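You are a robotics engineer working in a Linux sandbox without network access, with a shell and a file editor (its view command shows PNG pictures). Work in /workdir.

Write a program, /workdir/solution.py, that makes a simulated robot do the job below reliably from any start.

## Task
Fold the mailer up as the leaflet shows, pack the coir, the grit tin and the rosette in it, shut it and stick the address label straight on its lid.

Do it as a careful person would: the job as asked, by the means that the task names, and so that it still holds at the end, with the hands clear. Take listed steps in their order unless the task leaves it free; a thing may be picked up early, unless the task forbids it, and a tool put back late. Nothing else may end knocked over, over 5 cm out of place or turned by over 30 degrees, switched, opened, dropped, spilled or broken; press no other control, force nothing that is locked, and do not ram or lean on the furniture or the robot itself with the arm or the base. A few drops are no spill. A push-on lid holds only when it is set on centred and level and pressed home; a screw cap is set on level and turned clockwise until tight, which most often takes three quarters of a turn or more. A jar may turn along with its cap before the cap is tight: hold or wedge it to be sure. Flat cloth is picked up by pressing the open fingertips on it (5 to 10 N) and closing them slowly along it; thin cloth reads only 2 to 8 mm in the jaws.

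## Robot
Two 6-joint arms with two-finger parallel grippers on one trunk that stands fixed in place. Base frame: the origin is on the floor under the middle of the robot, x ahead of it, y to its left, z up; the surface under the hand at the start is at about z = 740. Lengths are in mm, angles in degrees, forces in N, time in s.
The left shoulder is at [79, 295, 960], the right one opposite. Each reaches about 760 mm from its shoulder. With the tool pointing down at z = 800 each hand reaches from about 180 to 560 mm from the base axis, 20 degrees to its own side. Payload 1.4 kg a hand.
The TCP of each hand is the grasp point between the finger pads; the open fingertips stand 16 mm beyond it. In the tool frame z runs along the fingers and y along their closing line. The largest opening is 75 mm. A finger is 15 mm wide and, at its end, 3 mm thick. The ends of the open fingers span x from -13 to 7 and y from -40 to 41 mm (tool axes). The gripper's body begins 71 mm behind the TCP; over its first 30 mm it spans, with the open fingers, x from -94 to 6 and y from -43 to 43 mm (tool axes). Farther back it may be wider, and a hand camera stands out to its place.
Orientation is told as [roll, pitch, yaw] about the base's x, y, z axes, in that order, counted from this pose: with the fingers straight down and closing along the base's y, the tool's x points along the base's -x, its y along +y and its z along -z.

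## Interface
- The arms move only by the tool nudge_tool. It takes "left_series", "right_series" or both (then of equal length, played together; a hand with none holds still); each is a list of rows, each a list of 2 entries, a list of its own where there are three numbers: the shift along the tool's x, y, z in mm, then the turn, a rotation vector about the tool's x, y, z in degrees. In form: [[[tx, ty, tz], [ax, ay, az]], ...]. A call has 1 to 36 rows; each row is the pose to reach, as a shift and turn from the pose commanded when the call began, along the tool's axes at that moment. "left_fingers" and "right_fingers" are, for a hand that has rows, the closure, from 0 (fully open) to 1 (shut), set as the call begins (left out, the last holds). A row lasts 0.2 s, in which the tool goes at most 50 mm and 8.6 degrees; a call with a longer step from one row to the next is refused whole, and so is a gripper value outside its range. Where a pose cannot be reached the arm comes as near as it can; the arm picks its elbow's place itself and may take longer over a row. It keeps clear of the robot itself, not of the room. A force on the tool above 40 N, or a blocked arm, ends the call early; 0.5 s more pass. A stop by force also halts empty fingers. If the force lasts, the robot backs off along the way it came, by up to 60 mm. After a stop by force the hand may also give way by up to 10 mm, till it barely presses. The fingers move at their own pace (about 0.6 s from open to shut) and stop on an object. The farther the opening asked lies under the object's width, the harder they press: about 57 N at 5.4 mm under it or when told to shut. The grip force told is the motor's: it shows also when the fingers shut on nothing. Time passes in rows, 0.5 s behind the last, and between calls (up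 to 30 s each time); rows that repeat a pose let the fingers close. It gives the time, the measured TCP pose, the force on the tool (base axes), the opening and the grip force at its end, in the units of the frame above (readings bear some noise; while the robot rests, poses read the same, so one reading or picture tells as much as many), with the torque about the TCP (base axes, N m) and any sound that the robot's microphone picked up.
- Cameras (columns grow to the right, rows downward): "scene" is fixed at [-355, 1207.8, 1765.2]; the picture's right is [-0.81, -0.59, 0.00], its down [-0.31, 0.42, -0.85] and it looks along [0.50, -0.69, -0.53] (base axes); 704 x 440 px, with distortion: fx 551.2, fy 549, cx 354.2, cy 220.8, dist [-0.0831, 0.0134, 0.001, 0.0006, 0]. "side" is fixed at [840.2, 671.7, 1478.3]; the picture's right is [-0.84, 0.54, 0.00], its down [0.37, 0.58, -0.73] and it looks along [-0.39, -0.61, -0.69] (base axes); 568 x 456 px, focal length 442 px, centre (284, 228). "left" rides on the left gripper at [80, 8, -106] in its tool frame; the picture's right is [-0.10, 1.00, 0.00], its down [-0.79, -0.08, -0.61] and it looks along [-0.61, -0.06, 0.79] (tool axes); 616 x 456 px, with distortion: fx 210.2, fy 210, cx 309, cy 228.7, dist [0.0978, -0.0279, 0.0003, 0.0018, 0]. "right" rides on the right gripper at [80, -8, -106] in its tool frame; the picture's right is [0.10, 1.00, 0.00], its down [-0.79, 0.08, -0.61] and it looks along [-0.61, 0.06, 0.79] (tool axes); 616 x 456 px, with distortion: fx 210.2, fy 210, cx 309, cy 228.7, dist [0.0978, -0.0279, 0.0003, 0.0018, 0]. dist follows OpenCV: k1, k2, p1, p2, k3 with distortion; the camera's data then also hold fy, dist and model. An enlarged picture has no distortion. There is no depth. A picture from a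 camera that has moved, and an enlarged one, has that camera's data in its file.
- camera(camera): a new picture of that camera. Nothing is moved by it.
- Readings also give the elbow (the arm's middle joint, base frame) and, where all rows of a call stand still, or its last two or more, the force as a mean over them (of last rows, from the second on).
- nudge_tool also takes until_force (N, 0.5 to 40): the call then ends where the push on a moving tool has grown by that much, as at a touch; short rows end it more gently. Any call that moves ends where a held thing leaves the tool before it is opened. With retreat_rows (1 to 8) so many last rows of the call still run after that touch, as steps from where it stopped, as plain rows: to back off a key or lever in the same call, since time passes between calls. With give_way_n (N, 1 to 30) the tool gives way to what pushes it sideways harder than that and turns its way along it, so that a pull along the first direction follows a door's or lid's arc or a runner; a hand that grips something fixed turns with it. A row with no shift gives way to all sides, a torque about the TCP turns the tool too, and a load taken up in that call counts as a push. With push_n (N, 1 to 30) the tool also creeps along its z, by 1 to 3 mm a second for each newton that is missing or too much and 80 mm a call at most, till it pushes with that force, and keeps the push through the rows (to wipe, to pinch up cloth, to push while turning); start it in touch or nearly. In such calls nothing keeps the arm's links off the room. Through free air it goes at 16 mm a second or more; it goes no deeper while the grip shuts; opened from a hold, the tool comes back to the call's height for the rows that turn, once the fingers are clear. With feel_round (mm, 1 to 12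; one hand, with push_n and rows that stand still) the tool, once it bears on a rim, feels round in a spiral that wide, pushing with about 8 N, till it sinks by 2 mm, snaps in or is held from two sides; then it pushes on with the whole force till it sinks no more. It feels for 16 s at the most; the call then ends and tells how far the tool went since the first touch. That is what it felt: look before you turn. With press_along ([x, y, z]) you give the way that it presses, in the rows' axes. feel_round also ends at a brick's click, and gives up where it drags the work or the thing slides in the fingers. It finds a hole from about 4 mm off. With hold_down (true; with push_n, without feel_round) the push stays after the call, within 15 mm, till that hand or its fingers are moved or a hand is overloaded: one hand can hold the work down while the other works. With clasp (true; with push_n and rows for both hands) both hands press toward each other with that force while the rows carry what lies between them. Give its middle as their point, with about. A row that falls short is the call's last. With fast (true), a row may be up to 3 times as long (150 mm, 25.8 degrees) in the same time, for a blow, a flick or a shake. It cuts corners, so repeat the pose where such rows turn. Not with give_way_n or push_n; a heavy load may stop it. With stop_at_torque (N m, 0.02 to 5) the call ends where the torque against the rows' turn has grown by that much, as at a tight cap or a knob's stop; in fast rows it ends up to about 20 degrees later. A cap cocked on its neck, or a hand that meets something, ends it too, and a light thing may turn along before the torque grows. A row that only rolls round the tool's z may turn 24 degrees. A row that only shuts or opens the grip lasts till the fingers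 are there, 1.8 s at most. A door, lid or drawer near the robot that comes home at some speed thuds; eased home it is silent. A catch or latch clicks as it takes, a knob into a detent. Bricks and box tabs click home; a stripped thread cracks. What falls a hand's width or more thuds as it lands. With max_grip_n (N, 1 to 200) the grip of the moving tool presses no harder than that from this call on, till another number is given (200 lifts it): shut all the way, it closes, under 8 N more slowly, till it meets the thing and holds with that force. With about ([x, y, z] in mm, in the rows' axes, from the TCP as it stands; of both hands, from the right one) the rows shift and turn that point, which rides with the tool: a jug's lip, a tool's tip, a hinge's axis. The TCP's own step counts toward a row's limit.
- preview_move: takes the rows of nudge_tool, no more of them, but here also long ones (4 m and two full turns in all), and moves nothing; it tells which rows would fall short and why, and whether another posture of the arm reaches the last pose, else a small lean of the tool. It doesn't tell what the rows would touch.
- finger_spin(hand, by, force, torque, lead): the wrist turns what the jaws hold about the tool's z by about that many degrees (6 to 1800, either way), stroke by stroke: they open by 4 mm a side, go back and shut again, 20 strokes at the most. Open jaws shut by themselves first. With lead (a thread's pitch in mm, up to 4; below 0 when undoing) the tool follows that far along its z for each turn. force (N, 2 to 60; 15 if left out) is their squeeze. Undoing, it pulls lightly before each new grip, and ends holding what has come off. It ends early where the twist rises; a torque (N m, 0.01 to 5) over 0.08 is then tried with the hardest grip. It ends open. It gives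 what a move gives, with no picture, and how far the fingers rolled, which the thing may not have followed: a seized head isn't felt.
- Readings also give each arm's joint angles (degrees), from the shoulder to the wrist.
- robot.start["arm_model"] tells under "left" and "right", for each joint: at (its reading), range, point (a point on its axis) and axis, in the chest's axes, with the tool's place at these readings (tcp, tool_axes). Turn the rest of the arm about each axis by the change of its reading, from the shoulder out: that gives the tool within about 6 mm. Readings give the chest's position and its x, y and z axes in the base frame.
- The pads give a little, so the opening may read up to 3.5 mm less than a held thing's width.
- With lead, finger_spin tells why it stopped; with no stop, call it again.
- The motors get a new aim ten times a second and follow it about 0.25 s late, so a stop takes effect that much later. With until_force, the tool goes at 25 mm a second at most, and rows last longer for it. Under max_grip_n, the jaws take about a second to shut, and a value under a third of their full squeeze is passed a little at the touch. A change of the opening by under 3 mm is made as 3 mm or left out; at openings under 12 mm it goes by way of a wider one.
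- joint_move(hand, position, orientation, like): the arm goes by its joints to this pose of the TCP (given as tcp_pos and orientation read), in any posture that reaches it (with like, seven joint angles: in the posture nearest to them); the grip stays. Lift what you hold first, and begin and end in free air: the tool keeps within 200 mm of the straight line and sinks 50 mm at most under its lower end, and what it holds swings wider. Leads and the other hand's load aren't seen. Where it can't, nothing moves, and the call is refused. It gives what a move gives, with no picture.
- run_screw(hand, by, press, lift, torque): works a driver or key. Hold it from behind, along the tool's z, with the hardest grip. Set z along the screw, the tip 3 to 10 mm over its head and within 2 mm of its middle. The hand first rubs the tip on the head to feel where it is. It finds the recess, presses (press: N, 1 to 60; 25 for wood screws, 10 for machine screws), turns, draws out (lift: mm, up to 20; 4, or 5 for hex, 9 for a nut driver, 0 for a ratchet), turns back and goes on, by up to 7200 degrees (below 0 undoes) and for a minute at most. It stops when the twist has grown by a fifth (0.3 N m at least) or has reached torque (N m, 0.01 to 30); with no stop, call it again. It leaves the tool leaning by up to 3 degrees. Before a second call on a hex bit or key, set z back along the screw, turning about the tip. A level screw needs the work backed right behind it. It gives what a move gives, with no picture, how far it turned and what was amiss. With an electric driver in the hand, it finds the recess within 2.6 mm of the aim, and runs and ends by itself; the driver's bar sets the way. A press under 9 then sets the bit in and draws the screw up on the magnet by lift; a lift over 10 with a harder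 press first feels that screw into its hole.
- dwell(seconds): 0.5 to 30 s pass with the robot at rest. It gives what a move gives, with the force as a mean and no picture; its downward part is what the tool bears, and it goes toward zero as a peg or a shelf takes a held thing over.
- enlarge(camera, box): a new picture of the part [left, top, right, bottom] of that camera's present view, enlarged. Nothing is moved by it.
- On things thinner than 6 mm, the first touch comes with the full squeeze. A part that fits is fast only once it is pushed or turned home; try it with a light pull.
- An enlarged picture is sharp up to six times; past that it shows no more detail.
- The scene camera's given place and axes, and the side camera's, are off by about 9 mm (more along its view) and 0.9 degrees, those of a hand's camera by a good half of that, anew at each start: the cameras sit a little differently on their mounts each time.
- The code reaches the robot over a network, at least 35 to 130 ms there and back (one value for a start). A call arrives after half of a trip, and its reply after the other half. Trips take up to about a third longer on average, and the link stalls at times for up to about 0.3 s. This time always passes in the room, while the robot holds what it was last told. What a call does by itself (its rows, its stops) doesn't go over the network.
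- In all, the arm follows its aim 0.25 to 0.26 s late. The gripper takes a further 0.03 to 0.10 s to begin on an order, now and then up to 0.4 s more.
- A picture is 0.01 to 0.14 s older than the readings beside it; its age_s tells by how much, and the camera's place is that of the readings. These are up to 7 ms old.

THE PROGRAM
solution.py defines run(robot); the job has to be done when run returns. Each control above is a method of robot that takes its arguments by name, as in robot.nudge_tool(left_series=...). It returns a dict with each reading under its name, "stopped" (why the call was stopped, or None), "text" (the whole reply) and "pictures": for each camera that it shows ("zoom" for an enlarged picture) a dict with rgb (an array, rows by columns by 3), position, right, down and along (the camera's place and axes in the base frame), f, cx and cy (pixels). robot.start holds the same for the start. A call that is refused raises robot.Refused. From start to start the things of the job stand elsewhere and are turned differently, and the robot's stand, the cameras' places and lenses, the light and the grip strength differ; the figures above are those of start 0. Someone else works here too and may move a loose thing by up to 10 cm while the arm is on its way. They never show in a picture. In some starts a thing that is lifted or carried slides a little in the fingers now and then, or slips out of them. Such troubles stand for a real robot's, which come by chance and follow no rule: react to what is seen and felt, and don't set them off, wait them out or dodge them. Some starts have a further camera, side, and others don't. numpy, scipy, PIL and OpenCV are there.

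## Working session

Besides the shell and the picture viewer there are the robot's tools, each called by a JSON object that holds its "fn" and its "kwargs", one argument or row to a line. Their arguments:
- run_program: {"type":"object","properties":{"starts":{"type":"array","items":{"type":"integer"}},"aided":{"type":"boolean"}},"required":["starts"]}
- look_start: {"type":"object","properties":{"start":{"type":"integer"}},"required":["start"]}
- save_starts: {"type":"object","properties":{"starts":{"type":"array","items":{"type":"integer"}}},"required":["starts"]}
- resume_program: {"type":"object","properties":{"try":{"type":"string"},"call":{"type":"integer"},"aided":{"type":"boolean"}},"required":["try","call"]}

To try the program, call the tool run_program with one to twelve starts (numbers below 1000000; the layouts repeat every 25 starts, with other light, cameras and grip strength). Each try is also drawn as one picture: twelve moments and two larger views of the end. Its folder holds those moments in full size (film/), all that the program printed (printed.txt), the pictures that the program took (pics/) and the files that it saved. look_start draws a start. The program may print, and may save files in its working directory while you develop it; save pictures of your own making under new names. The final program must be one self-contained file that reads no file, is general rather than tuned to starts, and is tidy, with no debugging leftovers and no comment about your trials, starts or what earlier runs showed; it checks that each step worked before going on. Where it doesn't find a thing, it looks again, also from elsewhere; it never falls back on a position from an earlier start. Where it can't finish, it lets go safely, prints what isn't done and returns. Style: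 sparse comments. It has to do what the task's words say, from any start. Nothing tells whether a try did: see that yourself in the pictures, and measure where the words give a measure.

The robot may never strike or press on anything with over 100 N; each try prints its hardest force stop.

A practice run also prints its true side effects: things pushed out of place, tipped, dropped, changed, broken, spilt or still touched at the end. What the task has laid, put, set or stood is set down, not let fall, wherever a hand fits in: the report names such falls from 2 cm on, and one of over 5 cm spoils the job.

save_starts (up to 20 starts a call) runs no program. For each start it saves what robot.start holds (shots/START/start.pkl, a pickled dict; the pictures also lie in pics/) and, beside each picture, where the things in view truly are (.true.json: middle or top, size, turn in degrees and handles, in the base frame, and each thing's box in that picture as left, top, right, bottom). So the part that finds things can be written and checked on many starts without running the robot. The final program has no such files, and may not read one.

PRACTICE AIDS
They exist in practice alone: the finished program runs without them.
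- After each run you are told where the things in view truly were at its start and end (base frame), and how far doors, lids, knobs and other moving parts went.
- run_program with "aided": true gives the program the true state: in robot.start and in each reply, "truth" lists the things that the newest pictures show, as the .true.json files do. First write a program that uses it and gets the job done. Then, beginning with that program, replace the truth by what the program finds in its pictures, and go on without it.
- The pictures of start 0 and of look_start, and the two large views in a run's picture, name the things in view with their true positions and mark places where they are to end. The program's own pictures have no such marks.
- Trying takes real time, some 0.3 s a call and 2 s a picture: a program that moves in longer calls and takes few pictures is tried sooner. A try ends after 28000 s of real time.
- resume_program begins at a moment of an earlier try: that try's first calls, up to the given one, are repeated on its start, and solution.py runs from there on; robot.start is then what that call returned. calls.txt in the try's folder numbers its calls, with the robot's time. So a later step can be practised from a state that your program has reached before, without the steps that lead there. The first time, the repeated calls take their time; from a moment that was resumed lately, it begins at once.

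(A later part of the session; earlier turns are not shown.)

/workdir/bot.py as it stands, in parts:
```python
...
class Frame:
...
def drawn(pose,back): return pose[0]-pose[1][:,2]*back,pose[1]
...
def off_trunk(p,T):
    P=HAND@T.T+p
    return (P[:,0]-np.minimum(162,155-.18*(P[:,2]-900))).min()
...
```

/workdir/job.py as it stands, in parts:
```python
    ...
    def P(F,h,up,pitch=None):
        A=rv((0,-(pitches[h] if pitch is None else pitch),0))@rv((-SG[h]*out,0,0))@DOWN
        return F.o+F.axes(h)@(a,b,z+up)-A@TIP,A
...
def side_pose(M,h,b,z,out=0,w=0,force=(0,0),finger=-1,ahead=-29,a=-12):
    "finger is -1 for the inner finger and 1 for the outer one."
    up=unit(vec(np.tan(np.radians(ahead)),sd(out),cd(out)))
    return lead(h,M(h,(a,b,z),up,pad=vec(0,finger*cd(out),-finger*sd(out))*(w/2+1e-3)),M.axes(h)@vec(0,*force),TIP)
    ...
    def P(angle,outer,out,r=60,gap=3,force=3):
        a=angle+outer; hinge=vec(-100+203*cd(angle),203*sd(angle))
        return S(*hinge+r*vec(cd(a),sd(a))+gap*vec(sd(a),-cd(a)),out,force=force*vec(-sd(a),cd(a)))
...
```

```bash
cd /workdir && W=200 ./sg 173_start2 raise_front zzz | grep -v "sett\|hold [LR]"
```

```text
== raise_front /113 t=189
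[380.   0. 740.] 20 -19.4
114 raise_front:144 go L 126 146 110 F -7 -1 4 w1.9 lid=-38 Lbe=-38 Lwin=-0 x=415 y=-15 yaw=26
115 raise_front:147 trav R -142 162 194 F 6 2 1 w74.8 back=76
116 raise_front:147 LOOK R q0.46 err 0 0 r-0.1 t0 back=74/76 lid=-34/-38 Lwin=3/0
edge 0.7479162727859148
117 raise_front:149 go L 137 138 130 F 1 -1 -5 w1.9 back=74 lid=-30 Lwin=-4 x=406 yaw=28 tilt=6
118 raise_front:147 trav R -118 191 196 F -5 -5 -2 w74.8
119 raise_front:147 LOOK R q0.51 err 0 -2 r-0.0 t1 front=1/0? back=73/74 lid=-30/-30 Lwin=-1/-4
edge 32.5497042300841
120 raise_front:149 go L 140 130 158 F 0 0 -4 w1.9 Lwin=-8 x=409 y=-11 yaw=31 tilt=9
121 raise_front:147 trav R -141 181 194 F 4 2 0 w74.8
122 raise_front:147 LOOK R q0.49 err 0 -1 r-0.1 t0 front=1/0? back=72/74 lid=-29/-30 Lwin=1/-9
edge 47.29675854942661
123 take_front:137 trav R -113 56 103 F 1 2 1 w74.8
125 take_front:137 go R -95 48 33 F -3 0 4 w74.8
126 take_front:138 insi R -97 51 46 F 1 -1 -3 w44.8 x=413 y=-8 tilt=13
127 take_front:138 insi R -100 53 63 F -1 -1 -2 w23.5 front=12 lid=-34 Lwin=-11 Rout=4 x=419 y=-3 yaw=33 tilt=17 !! row 3 (right hand): the held thing left the tool
128 take_front:138 insi R -100 53 62 F 5 1 -2 w23.2
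129 take_front:138 insi R -83 58 79 F 1 -1 -2 w2.4 front=47 back=83 lid=-31 tilt=15
130 raise_front:152 jaws L 136 127 156 F -5 1 0 w35.9 back=86 lid=-27 Lwin=-3 y=-5
131 raise_front:152 go L 159 158 173 F -9 1 0 w35.9 front=45 back=95 Rbe=-36
132 raise_front:154 go R -63 52 43 F -3 -2 11 w2.4 front=92 back=90 lid=-25 x=425 y=0 tilt=2
133 approach:65 trav L -11 223 159 F 3 -2 1 w0
134 approach:65 trav L -10 219 166 F 1 0 -3 w0
135 raise_front:157 LOOK L q0.42 err -1 -2 r-0.3 t2 front=94/92 back=89/90 lid=-23/-25? Lwin=4/-3 Rbe=-41/-34
== first_ears /135 t=232
136 tow:163 go R -68 48 41 F 6 1 10 w2.4 front=89 Rout=1 x=397 y=-17 yaw=7 tilt=0
139 approach:65 trav L -57 216 167 F -5 1 -2 w0
140 first_ears:246 LOOK L q0.51 err 0 1 r0.5 t0 Rbe=-41/-34
141 fold_ear:179 trav L 41 210 109 F -6 -1 2 w0
142 fold_ear:179 go L 124 121 21 F 10 -2 -2 w0
143 fold_ear:180 go L 64 65 42 F -7 2 3 w0 back=75 Lbe=172 x=400 yaw=5
144 fold_ear:181 go L 26 106 103 F -1 0 -4 w0 back=82 Lbe=92
145 fold_ear:182 LOOK L q0.42 err 2 0 r0.1 t0 Lbe=91/92 Lwin=4/-2
146 fold_ear:179 trav L -82 156 107 F 0 0 -4 w0
147 fold_ear:179 go L -83 157 33 F 0 0 4 w0
148 fold_ear:180 go L -50 62 31 F 10 3 1 w0 Lfe=172
149 fold_ear:181 go L -17 98 102 F -1 1 -4 w0 Lfe=92
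150 fold_ear:182 LOOK L q0.45 err 2 -2 r0.3 t0 Lfe=91/92 Lbe=91/92 Lwin=4/-2
151 fold_ears:188 trav L -37 137 148 F 3 -2 -2 w0
152 approach:65 trav L -53 214 165 F 0 -1 -3 w0
153 stand_walls:193 LOOK L q0.50 err 1 2 r0.2 t0 front=90/88 back=81/82 lid=-24/-24? Lfe=94/92 Lbe=91/92
154 stand_walls:198 trav L 142 204 126 F -9 0 -1 w0
155 stand_walls:198 go L 113 204 124 F -5 -1 0 w0 back=92 lid=-11 Lwin=2
156 approach:65 trav L -53 217 168 F 5 0 0 w0
157 stand_walls:193 LOOK L q0.51 err 0 1 r-0.1 t0 front=90/89 back=94/92 lid=-14/-11 Lfe=94/92 Lbe=94/92?
158 approach:65 trav L -14 133 109 F 0 1 3 w46.2
159 hold_ears:206 LOOK L q0.48 err 0 -1 r0.7 t0 Lfe=91/92 Lbe=93/92
160 hold_ears:207 go L 0 107 13 F 0 0 4 w46.2
163 hold_ears:208 go L 2 96 13 F -2 4 2 w20
166 hold_ears:208 jaws L 1 97 13 F 1 -1 0 w2.2
167 first_ears:247 unho R -67 48 41 F -3 6 6 w2.7 x=396
168 let_go:211 jaws R -79 51 38 F 1 1 3 w29.7
169 let_go:211 leav R -77 57 141 F -1 -1 -2 w29.7 yaw=3
== second_ears /169 t=308
170 approach:65 trav R -51 218 167 F -6 -2 -1 w0
171 second_ears:249 LOOK R q0.51 err 0 -1 r-0.6 t0 
172 tow:163 go L 3 100 12 F 2 -3 0 w2.2 Lfe=90 Lbe=90 x=345 y=30 yaw=6
173 approach:65 trav R -76 211 171 F 6 0 1 w0
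174 approach:65 trav R -72 212 170 F -5 0 -1 w0
175 second_ears:250 LOOK R q0.52 err 0 0 r-0.5 t0 
176 fold_ear:179 trav R 36 212 105 F -4 -1 0 w0
177 fold_ear:179 trav R 46 208 110 F -7 -1 0 w0
178 fold_ear:179 go R 121 123 20 F -8 1 2 w0
179 fold_ear:180 go R 55 67 39 F -6 1 3 w0 Rbe=172 x=353 y=33 yaw=9
180 fold_ear:181 go R 20 104 103 F 1 0 -5 w0 Rbe=90
181 fold_ear:182 LOOK R q0.44 err 0 1 r-0.1 t1 Rbe=87/90
182 fold_ear:179 trav R -80 153 113 F 0 -2 -4 w0
183 fold_ear:179 go R -88 153 41 F 1 1 2 w0
184 fold_ear:180 go R -51 62 35 F 4 0 -2 w0 Rfe=169 x=342 y=31 yaw=4
185 fold_ear:181 go R 0 95 105 F 0 -1 -3 w0 Rfe=88
186 fold_ear:182 LOOK R q0.48 err 1 1 r0.4 t0 Rfe=87/88 Rbe=90/90
187 fold_ears:188 trav R -31 135 154 F 4 -3 1 w0
188 fold_ears:188 trav R -40 139 150 F 4 -2 0 w0
== first_side /188 t=352
189 approach:65 trav R -14 236 163 F 5 0 1 w0
190 raise_side:214 LOOK R q0.53 err 0 0 r0.4 t0 
191 raise_side:219 go L 1 99 12 F 1 -2 0 w2.2 R -25 263 174 F -4 -4 -1 w0 Lout=13 x=347 y=38 yaw=6 tilt=13
192 raise_side:220 go R -32 270 79 F 0 -1 3 w0
193 raise_side:220 go R -42 172 56 F -2 2 4 w0 Rout=10 Rtop=8 Rinn=7 x=352 y=46 yaw=8
194 raise_side:222 go L 1 97 13 F 1 2 4 w2.2 R -43 153 88 F 0 3 -6 w0 Rout=27 Rinn=5 y=42
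195 raise_side:222 go L 0 98 15 F -1 5 3 w2.2 R -41 140 79 F -1 2 -6 w0 Lout=7 Rout=42 Rtop=4 y=35 tilt=10
196 raise_side:222 go L 1 97 13 F -1 5 4 w2.2 R -42 134 51 F -4 2 3 w0 Lout=1 Rout=60 Rtop=1 Rinn=1 x=350 tilt=1
197 raise_side:222 go L 1 97 12 F -2 4 2 w2.2 R -35 113 59 F 0 3 -5 w0 Rout=84 y=38
198 raise_side:223 go R -22 112 106 F -1 0 -4 w0 Rtop=3 x=346 yaw=6
199 roll:227 go R -25 135 85 F 0 -1 3 w75.1 Rout=89 Rinn=4
200 roll:228 go R -25 93 44 F -3 5 6 w75.1 Lfe=92 Lbe=92 Rfe=91 Rbe=92 Rtop=60 Rinn=35 y=41
201 roll:230 insi R -21 82 46 F -2 3 2 w60.2 Rtop=65 Rinn=40
202 roll:230 insi R -19 82 29 F -2 3 4 w52.9 Rbe=90 Rinn=68 y=37
203 roll:230 insi R -19 81 15 F -2 3 3 w45.9 Rfe=89 Rtop=74 Rinn=75 y=35
204 roll:230 insi R -22 90 16 F 2 -4 -3 w32.4 Rinn=88 y=32
205 roll:230 insi R -23 95 24 F 3 -3 -4 w19.2 Rtop=71 Rinn=100 y=28
206 seat:235 go R -22 96 34 F 1 -2 -6 w16.5 Rinn=102
208 seat:235 jaws R -22 99 36 F 0 -1 0 w9.2 Rtop=72 Rinn=108
209 seat:235 go R -21 102 15 F -7 0 27 w9.5 Lbe=89 Rtop=80 Rinn=101 x=346 y=32 !! heard: click, click
210 seat:236 jaws R -20 102 8 F -2 1 7 w18.4
211 seat:238 jaws R -20 103 8 F 1 -1 1 w30.5
212 seat:238 leav R -10 95 99 F 1 -1 -4 w30.5
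213 approach:65 trav R -8 100 103 F 0 0 -3 w36.5
214 hold_side:241 LOOK R q0.42 err 1 1 r0.5 t0 Rtop=85/79
215 hold_side:241 go R 2 100 86 F -2 1 3 w36.5
218 hold_side:241 go R 1 98 31 F -1 0 3 w36.5
219 hold_side:241 jaws R 1 99 31 F 1 -1 3 w8.6
220 let_go:211 jaws L 1 99 13 F 0 1 2 w40.2
221 let_go:211 leav L -3 98 18 F 3 -3 -3 w40.2 !! left h..(row 1: the arm would meet the robot's body; short by 7.0 mm and 0.0 degrees)
222 let_go:211 leav L -3 100 21 F 2 -1 -4 w40.2 !! left h..(row 1: the arm would meet the robot's body; short by 16.0 mm and 0.0 degrees)
FAILED the left hand did not get clear
  ALL front 88 | back 92 | lid -11 | left front ear 90 | left back ear 90 | left wing 2 | right front ear 90 | right back ear 90 | right outer 90 | right top 82 | right inner 99 | M [345.7  31.7] 6
```

```bash
cd /workdir && W=190 ./sg 173_start3 second_ears zzz | head -50; grep -n "head pan" runs/173_start3/log.txt | head -1
```

```text
== second_ears /204 t=353
205 approach:65 trav R -56 213 169 F 4 1 -1 w0
206 second_ears:249 LOOK R q0.42 err 1 -1 r-0.6 t0 front=86/56 Lfe=90/35
207 tow:163 go L 5 110 13 F 2 -3 -2 w1.9 Lbe=82 y=72 yaw=8
208 approach:65 trav R -96 195 171 F 5 0 1 w0
209 second_ears:250 LOOK R q0.42 err 0 0 r0.4 t0 front=87/55 Lfe=90/35 Lbe=90/82
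210 approach:65 trav R -57 216 169 F -5 -1 -1 w0
211 second_ears:250 LOOK R q0.45 err 0 -2 r-0.3 t0 front=86/55 Lfe=90/35 Lbe=90/82
212 fold_ear:179 trav R 41 209 113 F -8 0 1 w0
213 fold_ear:179 go R 116 169 70 F 3 0 -2 w0 !! right ..(row 5: the arm can't take that pose from this posture; short by 25.0 mm and 4.0 degrees)
214 fold_ear:179 go R 116 168 71 F 2 0 1 w0 !! right ..(row 1: the arm can't take that pose from this posture; short by 21.0 mm and 3.0 degrees)
215 fold_ear:179 go R 114 165 69 F -4 0 1 w0 !! right ..(row 1: the arm can't take that pose from this posture; short by 19.0 mm and 2.0 degrees)
216 fold_ear:180 go R 107 158 55 F -6 0 2 w0 !! right ..(row 3: the arm can't take that pose from this posture; short by 8.0 mm and 1.0 degrees)
217 fold_ear:180 go R 96 148 27 F 3 1 -3 w0 Rbe=-27 !! right ..(row 5: the arm can't take that pose from this posture; short by 8.0 mm and 2.0 degrees)
218 fold_ear:180 go R 127 80 43 F -5 13 2 w0 lid=-22 Lbe=110 Rbe=-10 Rwin=11 x=366 y=115 yaw=-11
219 fold_ear:181 go R 130 97 109 F 0 -1 -4 w0 lid=-14 Rwin=1 x=352 y=110 yaw=-20
220 fold_ear:182 LOOK R q0.06 err 77 -13 r27.0 t0 front=85/55 Lfe=90/35 Lbe=90/111 Rbe=96/-10
221 fold_ear:179 trav R 49 202 115 F 4 -4 -2 w0
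222 fold_ear:179 trav R 44 207 112 F 3 -4 -2 w0
223 fold_ear:179 go R 116 120 27 F 4 -3 -4 w0
224 fold_ear:180 go R 51 133 31 F 1 -1 -5 w0 Lbe=117 Rbe=30 x=343 y=120 yaw=-26 !! right ..(row 19: joint 6 at its end ; short by 4.0 mm and 3.0 degrees)
225 fold_ear:180 go R 57 129 35 F 1 3 -6 w0 Rbe=26 !! right ..(row 1: joint 6 at its end ; short by 6.0 mm and 4.0 degrees)
226 fold_ear:180 go R 58 127 36 F 1 2 -5 w0 !! right ..(row 1: joint 6 at its end ; short by 6.0 mm and 3.0 degrees)
227 fold_ear:180 go R 59 126 37 F 1 2 -5 w0 !! right ..(row 1: joint 6 at its end ; short by 6.0 mm and 2.0 degrees)
228 fold_ear:180 go R 61 125 37 F 2 2 -6 w0 !! right ..(row 1: joint 6 at its end ; short by 5.0 mm and 2.0 degrees)
229 fold_ear:180 go R 64 119 39 F 2 2 -4 w0 !! right ..(row 1: joint 6 at its end ; short by 5.0 mm and 1.0 degrees)
230 fold_ear:181 go R 64 119 38 F 2 1 -6 w0 !! right ..(row 1: joint 6 at its end ; short by 12.0 mm and 5.0 degrees)
231 fold_ear:181 go R 65 119 38 F 1 1 -5 w0 !! right ..(row 1: joint 6 at its end ; short by 8.0 mm and 5.0 degrees)
232 fold_ear:181 go R 66 119 38 F 0 1 -5 w0 !! right ..(row 1: joint 6 at its end ; short by 9.0 mm and 4.0 degrees)
233 fold_ear:181 go R 67 118 42 F 2 0 -5 w0 !! right ..(row 1: joint 6 at its end ; short by 12.0 mm and 3.0 degrees)
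234 fold_ear:182 LOOK R q0.33 err -1 0 r0.0 t0 front=86/55 Lfe=90/35 Lbe=90/117 Rbe=24/24
235 fold_ear:179 trav R 46 202 114 F -2 1 -3 w0 Rbe=5
236 fold_ear:179 go R 90 151 25 F -2 3 5 w0
237 fold_ear:180 go R 36 135 28 F 2 -2 -5 w0 Rbe=47 !! right ..(row 13: joint 6 at its end ; short by 5.0 mm and 3.0 degrees)
238 fold_ear:180 go R 39 132 30 F 0 2 -6 w0 !! right ..(row 1: joint 6 at its end ; short by 8.0 mm and 5.0 degrees)
239 fold_ear:180 go R 40 131 31 F 1 2 -6 w0 !! right ..(row 1: joint 6 at its end ; short by 6.0 mm and 4.0 degrees)
240 fold_ear:180 go R 42 130 32 F 1 1 -5 w0 !! right ..(row 1: joint 6 at its end ; short by 6.0 mm and 3.0 degrees)
241 fold_ear:180 go R 44 128 32 F 2 1 -6 w0 Rbe=45 !! right ..(row 1: joint 6 at its end ; short by 6.0 mm and 3.0 degrees)
242 fold_ear:180 go R 46 127 32 F 2 0 -5 w0 !! right ..(row 1: joint 6 at its end ; short by 6.0 mm and 3.0 degrees)
243 fold_ear:181 go R 47 127 32 F 0 1 -4 w0 !! right ..(row 1: joint 6 at its end ; short by 10.0 mm and 5.0 degrees)
244 fold_ear:181 go R 48 127 33 F 4 0 -2 w0 Rbe=42 !! right ..(row 1: joint 6 at its end ; short by 8.0 mm and 5.0 degrees)
245 fold_ear:181 go R 49 127 32 F 2 1 -5 w0 !! right ..(row 1: joint 6 at its end ; short by 9.0 mm and 5.0 degrees)
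246 fold_ear:181 go R 50 126 35 F 1 2 -6 w0 Rbe=40 !! right ..(row 1: joint 6 at its end ; short by 12.0 mm and 4.0 degrees)
247 fold_ear:182 LOOK R q0.37 err -2 0 r-0.3 t0 Lfe=90/35 Lbe=90/117 Rbe=40/40
FAILED the right back ear does not stay in
  ALL front 55 | back 92 | lid -14 | left front ear 35 | left back ear 117 | left wing 3 | right back ear 40 | M [342.5 120. ] -27
```

```bash
cd /workdir && W=190 ./sg 173_start3 raise_front second_ears | grep -v "take_front"; ls runs/173_start3/film
```

```text
== raise_front /138 t=213
[380.  10. 740.] 20 -18.4
139 raise_front:144 go L 122 141 112 F -7 -1 4 w2.1 lid=-39 Lbe=-40 Lwin=2 x=411 y=1 yaw=24
140 raise_front:147 trav R -134 174 196 F 5 2 1 w75 back=78
141 raise_front:147 LOOK R q0.48 err 0 -2 r0.0 t1 back=77/78 lid=-36/-39 Lwin=3/2
edge -0.2176154539881736
142 raise_front:149 go L 134 133 134 F 5 -1 -4 w2.1 back=74 lid=-31 Lwin=-3 x=404 yaw=27 tilt=6
143 raise_front:147 trav R -112 193 196 F -6 -5 -2 w75
144 raise_front:147 LOOK R q0.52 err 1 -4 r-0.2 t0 front=1/0? back=73/74 lid=-31/-31 Lwin=0/-3
edge 26.174454796006785
145 raise_front:149 go L 136 127 159 F 1 0 -4 w2.1 Lwin=-9 x=408 yaw=30 tilt=10
146 raise_front:147 trav R -138 183 195 F 6 3 1 w75
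147 raise_front:147 LOOK R q0.51 err 0 -3 r-0.1 t1 front=1/0? back=72/74 lid=-29/-31 Lwin=-8/-9
edge 41.887146345554356
156 raise_front:152 jaws L 132 123 158 F -4 1 0 w36.1 lid=-28 Lwin=-3 y=9
157 raise_front:152 go L 156 151 172 F -8 0 0 w36.1 back=95 x=416
158 raise_front:154 go R -66 56 38 F -5 -2 3 w2.5 front=92 back=88 Rbe=-33 x=422 y=15 tilt=2
159 approach:65 trav L -9 217 159 F 4 -1 2 w0 y=13
160 approach:65 trav L -8 215 166 F 0 2 -3 w0
161 raise_front:157 LOOK L q0.43 err -2 -1 r-0.4 t1 front=95/93 back=87/88 lid=-25/-26? Lwin=6/-2 Rbe=-41/-33
== first_ears /161 t=253
162 tow:163 go R -62 53 37 F 5 -1 3 w2.5 front=95 lid=-25 Rout=0 x=379 y=19 yaw=5 tilt=0
163 first_ears:246 hold R -64 52 37 F 3 2 11 w2.5
164 first_ears:246 hold R -63 53 36 F 2 1 17 w2.5
165 approach:65 trav L -45 217 169 F -4 0 -2 w0
166 first_ears:246 LOOK L q0.48 err 0 2 r-0.4 t0 Rbe=-41/-33
167 fold_ear:179 trav L 43 207 114 F -4 -1 0 w0
168 fold_ear:179 go L 126 121 22 F 10 0 -4 w0
169 fold_ear:180 go L 67 63 42 F -9 2 4 w0 back=71 Lbe=172 x=382 tilt=2
170 fold_ear:181 go L 30 102 105 F 0 0 -4 w0 Lbe=92 tilt=0
171 fold_ear:182 LOOK L q0.44 err -1 1 r-0.6 t0 Lbe=92/92 Lwin=7/-2
172 fold_ear:179 trav L -80 157 108 F -1 -2 -3 w0 back=81
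173 fold_ear:179 go L -85 157 34 F 0 1 3 w0
174 fold_ear:180 go L -89 66 30 F 4 1 -2 w0 Lfe=23 Rbe=-36 x=391 y=11 yaw=-2
175 fold_ear:181 go L -29 97 103 F -1 1 -5 w0 Lfe=12 x=389 y=19 yaw=2
176 fold_ear:182 LOOK L q0.43 err 2 1 r0.2 t0 Lfe=12/12 Lbe=91/91 Lwin=6/-2
177 fold_ear:179 trav L -80 150 112 F 5 -2 0 w0
178 fold_ear:179 go L -82 155 36 F 0 -1 4 w0
179 fold_ear:180 go L -83 74 28 F 4 2 -3 w0 Lfe=32 x=395 y=11 yaw=-1
180 fold_ear:181 go L -25 103 102 F 0 -1 -4 w0 front=93 Lfe=15 y=14
181 fold_ear:182 LOOK L q0.45 err 0 0 r0.3 t0 Lfe=15/15 Lbe=91/91 Lwin=6/-2
182 fold_ear:179 trav L -78 150 110 F 5 -2 -2 w0
183 fold_ear:179 go L -83 152 37 F -1 -1 3 w0
184 fold_ear:180 go L -59 104 16 F 7 14 1 w0 Lfe=77 y=4
185 fold_ear:181 go L -14 109 103 F 1 1 -4 w0
186 fold_ear:182 LOOK L q0.44 err -1 -1 r-0.4 t0 Lfe=76/78 Lbe=91/91 Lwin=6/-2
187 fold_ears:188 trav L -37 132 150 F 6 -2 0 w0
188 fold_ears:188 trav L -39 140 150 F 5 -2 -1 w0
189 approach:65 trav L -53 219 168 F -3 0 -2 w0
190 stand_walls:193 LOOK L q0.54 err 0 1 r0.1 t0 front=92/92 back=82/81 lid=-24/-25? Lfe=79/77 Lbe=92/91 Rbe=-41/-34
191 stand_walls:195 go R -69 53 35 F 3 5 22 w2.2 front=89 Lfe=44 yaw=1
192 stand_walls:198 trav L 147 203 127 F -10 -2 0 w0
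193 stand_walls:198 go L 117 204 126 F -9 -2 0 w0 back=92 lid=-13 Lwin=3
194 approach:65 trav L -51 220 171 F 6 1 1 w0
195 stand_walls:193 LOOK L q0.48 err 0 1 r-0.0 t0 front=89/89 back=92/92 lid=-15/-13 Lfe=81/44? Lbe=92/91? Rbe=-41/-34
196 approach:65 trav L -17 134 111 F 0 0 3 w46.4 y=7
197 hold_ears:206 LOOK L q0.40 err 2 0 r0.2 t0 Lfe=90/44 Lbe=93/91
198 hold_ears:207 go L 3 111 14 F 0 -1 3 w46.4 Lfe=33
199 hold_ears:207 sett L 3 107 13 F -3 3 4 w46.4
200 hold_ears:208 go L 4 100 13 F -4 4 3 w20.2
201 hold_ears:208 jaws L 4 100 13 F -4 4 2 w1.9
202 first_ears:247 unho R -68 51 35 F 1 11 13 w2.2
203 let_go:211 jaws R -79 47 33 F -1 5 6 w30.3 front=67 Lfe=35
204 let_go:211 leav R -78 45 139 F 0 0 -3 w30.1 front=56 Lbe=90
== second_ears /204 t=353
00_0s.png
01_24s.png
02_48s.png
03_64s.png
04_88s.png
05_115s.png
06_153s.png
07_192s.png
08_240s.png
09_290s.png
10_361s.png
11_428s.png
```

```bash
cd /workdir && grep -h "passed its limit" runs/173_start20/log.txt | cut -c1-200; W=150 ./sg 173_start4 first_ears zzz | head -30
```

```text
81 pinch_wing:71 shif L 197 136 24 F -9 -1 1 w45.9 !! stopped in row 7 (left hand): the force on the tool passed its limit at 40 N (the readings are from after the 
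222 seat:235 go R -33 101 31 F -7 4 17 w8.9 Lfe=92 Lbe=92 Rtop=79 Rinn=101 y=20 !! stopped in row 7 (right hand): the force on the tool passed its limit at 48 N (the readings are from after the
== first_ears /116 t=200
117 tow:163 go R -63 49 38 F 5 -3 1 w2.7 front=96 back=84 lid=-22 x=359 y=109 yaw=10
118 first_ears:246 hold R -63 49 36 F 2 0 10 w2.7
119 first_ears:246 hold R -63 50 35 F 2 1 18 w2.7
120 approach:65 trav L -37 220 170 F -5 -1 -1 w0
121 first_ears:246 LOOK L q0.42 err 1 1 r-0.4 t0 front=90/96 Rbe=-42/-33
122 fold_ear:179 trav L 41 209 110 F -5 -3 1 w0
123 fold_ear:179 trav L 48 207 112 F -5 -1 0 w0
124 fold_ear:179 go L 127 116 24 F 7 1 -5 w0
125 fold_ear:180 go L 65 61 40 F -8 2 4 w0 front=98 back=71 Lbe=172 tilt=2
126 fold_ear:181 go L 32 101 105 F 1 -1 -5 w0 back=81 Lbe=92 tilt=0
127 fold_ear:182 LOOK L q0.38 err 0 -1 r-0.1 t0 front=88/96 Lbe=91/92
128 fold_ear:179 trav L -85 151 112 F 0 -1 -4 w0
129 fold_ear:179 go L -89 151 38 F 0 2 2 w0
130 fold_ear:180 go L -91 61 34 F 3 1 -3 w0 front=95 Lfe=10 Rbe=-36 x=373 y=102 yaw=3
131 fold_ear:181 go L -34 97 105 F 1 -1 -3 w0 x=370 y=110 yaw=7
132 fold_ear:182 LOOK L q0.41 err 2 -3 r-0.1 t0 Lfe=9/8 Lbe=91/91
133 fold_ear:179 trav L -75 151 114 F 4 -2 0 w0
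134 fold_ear:179 go L -78 151 38 F 0 -1 3 w0 x=368
135 fold_ear:180 go L -82 78 30 F 2 6 0 w0 Lfe=30 x=377 y=99
136 fold_ear:181 go L -27 103 104 F 0 0 -4 w0 Lfe=12 y=103 yaw=5
137 fold_ear:182 LOOK L q0.45 err 2 -2 r-0.1 t0 Lfe=12/12 Lbe=91/91
138 fold_ear:179 trav L -78 150 114 F 5 -2 -1 w0
139 fold_ear:179 go L -82 150 39 F 0 0 2 w0
140 fold_ear:180 go L -84 75 29 F 1 7 0 w0 Lfe=32 x=382 y=97
141 fold_ear:181 go L -18 97 104 F 0 1 -3 w0 front=93 Lfe=15 y=102
142 fold_ear:182 LOOK L q0.45 err 0 -2 r-0.4 t0 Lfe=15/15 Lbe=91/91
FAILED the left front ear does not stay in
  ALL front 93 | back 81 | lid -22 | left front ear 15 | left back ear 91 | left wing 4 | right back ear -36 | M [382.2 101.6] 5
```

```bash
cd /workdir && cat hits.py | head -40; cat > /tmp/a.py <<'E'
import sys; sys.path.insert(0,'/workdir')
from job import *
np.set_printoptions(precision=0,suppress=True)
M=Frame(345.7,31.7,6)
for z,back in ((13,0),(13,15),(38,0),(100,0)):
    pose=drawn(side_pose(M,L,100,z,ahead=-34,a=2),back); q,m=ik(L,*pose); P,A,T=fk(L,q)
    print(q,m,off_trunk(*pose)); print(P[2:])
E
python3 /tmp/a.py; grep -h "robot's body" runs/1[5-7]*/log.txt | cut -c1-200 | head -20
```

```text
"python3 hits.py func,func [lid=-22 ...]: clearances of the hand from the card in a dry run"
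from dry import *
import model
from scipy.spatial import ConvexHull
_G={}
def grid(n):
    if n not in _G:
        P=np.array(PARTS[n][3],np.float32); lo,hi=P.min(0),P.max(0)
        G=[(a,b) for a in np.arange(lo[0],hi[0],5) for b in np.arange(lo[1],hi[1],5) if cv2.pointPolygonTest(P,(float(a),float(b)),False)>0]
        for u,v in zip(P,np.roll(P,1,0)): G+=list(np.linspace(u,v,int(norm(u-v)/3)+2))
        _G[n]=np.c_[np.array(G),np.zeros(len(G))]
    return _G[n]
_H={}
def gaps(h,pose,w,box,names):
    w=round(w/5)*5
    if w not in _H: _H[w]={k:ConvexHull(P).equations for k,P in model.pieces(w).items()}
    Q,t=box.panels(); p,T=pose; out={}; S=model.balls(h,pose)[:17]
    for n in names:
        i=NAMES.index(n); W=grid(n)@Q[i].T+t[i]; X=(W-p)@T
        for k,E in _H[w].items(): out[n,k[:3]]=min(out.get((n,k[:3]),99),(X@E[:,:3].T+E[:,3]).max(1).min()-1.5)
        out[n,'ARM']=(np.linalg.norm(W[:,None]-S[:,:3],axis=-1)-S[:,3]+6).min()
    return out
def hits(rows,funcs,over={},lim=7,skip=(),every=2):
    res={}
    for tag,h,pose,w,box in rows[::every]:
        if tag.split(':')[0] not in funcs: continue
        box=box.copy(); box.A.update(over)
        for k,v in gaps(h,pose,w,box,[n for n in NAMES if not any(s in n for s in skip)]).items():
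            if v<res.setdefault(tag,{}).get(k,(lim,))[0]: res[tag][k]=v,B0(box,h,pose)
    for tag,d in res.items():
        if d: print(tag,'; '.join('%s/%s %.0f @%s'%(dev.short(n),k,v,at) for (n,k),(v,at) in d.items()))
def B0(box,h,pose): return '%.0f,%.0f,%.0f'%tuple((box.R*(1,SG[h],1)).T@(pose[0]+pose[1]@TIP-box.o))
if __name__=='__main__':
    B=dry(L,(40,0)); kv=dict(a.split('=') for a in sys.argv[2:]); skip=kv.pop('skip','none').split(',')
    hits(B.rows,sys.argv[1].split(','),{k.replace('_',' '):float(v) for k,v in kv.items()},skip=skip)
[ 39.  20. 142.  -6. 113.  40.] 33.38773943846235 12.792560840139231
[[ 144.  231. 1209.]
 [ 249.  145.  996.]
 [ 273.  125.  929.]
 [ 293.  127.  900.]
 [ 329.  131.  767.]]
[ 41.  16. 142.  -3. 114.  41.] 32.712521731424516 4.450617046595994
[[ 130.  240. 1214.]
 [ 241.  144. 1009.]
 [ 265.  124.  942.]
 [ 284.  126.  912.]
 [ 321.  130.  779.]]
[ 39.  14. 140.   0. 113.  40.] 34.70260539239405 12.792560840139231
[[ 125.  247. 1216.]
 [ 249.  145. 1021.]
 [ 273.  125.  954.]
 [ 293.  127.  925.]
 [ 329.  131.  792.]]
[ 39.   3. 134.  17. 113.  40.] 40.608694874575804 20.068716891737495
[[  87.  278. 1224.]
 [ 249.  145. 1083.]
 [ 273.  125. 1016.]
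 [ 293.  127.  987.]
 [ 329.  131.  854.]]
451 drag:34 feel L -2 73 88 F 1 0 2 w0 !! left h..(row 1: the arm would meet the robot's body; short by 0.0 mm and 0.0 degrees)
-60 10 275 W [181.5  36.4 911.3] J4 [168.4  -0.1 974.4] m52 row 3 (row 3: the arm would meet the robot's body;
-60 70 261 W [167.8  36.4 971.3] J4 [ 156.2    0.1 1034.8] m53 row 3 (row 3: the arm would meet the robot's body;
0 10 275 W [181.5 -23.6 911.3] J4 [165.5 -60.1 973.7] m37 row 3 (row 3: the arm would meet the robot's body;
0 70 261 W [167.8 -23.6 971.3] J4 [ 153.6  -60.1 1034.1] m39 row 3 (row 3: the arm would meet the robot's body;
60 10 275 W [181.5 -83.6 911.3] J4 [ 161.4 -119.5  972.8] m24 row 3 (row 3: the arm would meet the robot's body;
60 70 264 W [171.2 -83.6 971.3] J4 [ 152.6 -119.8 1033.1] m26 row 3 (row 3: the arm would meet the robot's body;
130 10 275 W [ 181.5 -153.6  911.3] J4 [ 154.1 -186.6  971.6] m10 row 3 (row 3: the arm would meet the robot's body;
130 70 264 W [ 171.2 -153.6  971.3] J4 [ 145.5 -187.5 1031.8] m13 row 3 (row 3: the arm would meet the robot's body;
200 70 264 W [ 171.2 -223.6  971.3] J4 [ 135.3 -248.3 1031.2] m4 row 3 (row 3: the arm would meet the robot's body;
0 10 220 W [241.1 -70.6 922.7] J4 [234.8 -78.6 996. ] m4 row 3 (row 3: the arm would meet the robot's body;
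0 70 213 W [234.2 -70.6 982.7] J4 [ 228.   -78.8 1055.9] m3 row 3 (row 3: the arm would meet the robot's body;
60 10 220 W [ 241.1 -130.6  922.7] J4 [ 234.6 -136.7  996.1] m13 row 3 (row 3: the arm would meet the robot's body;
60 70 213 W [ 234.2 -130.7  982.7] J4 [ 227.7 -136.9 1056.1] m12 row 3 (row 3: the arm would meet the robot's body;
130 10 220 W [ 241.1 -200.7  922.7] J4 [ 235.6 -203.7  996.4] m23 row 3 (row 3: the arm would meet the robot's body;
130 70 213 W [ 234.2 -200.7  982.7] J4 [ 228.6 -203.8 1056.4] m26 row 3 (row 3: the arm would meet the robot's body;
200 10 220 W [ 241.1 -270.7  922.7] J4 [ 239.  -271.   996.6] m19 row 3 (row 3: the arm would meet the robot's body;
200 70 213 W [ 234.2 -270.7  982.7] J4 [ 232.1 -271.  1056.6] m22 row 3 (row 3: the arm would meet the robot's body;
-60 10 258 W [193.5  74.6 925.9] J4 [186.6  55.3 997. ] m69 row 3 (row 3: the arm would meet the robot's body;
-60 70 247 W [183.2  74.6 985.9] J4 [ 176.9   55.6 1057.2] m58 row 3 (row 3: the arm would meet the robot's body;
```

View /workdir/runs/173_start2/film/11_415s.png

```text
The path /workdir/runs/173_start2/film/11_415s.png does not exist. Please provide a valid path.
```

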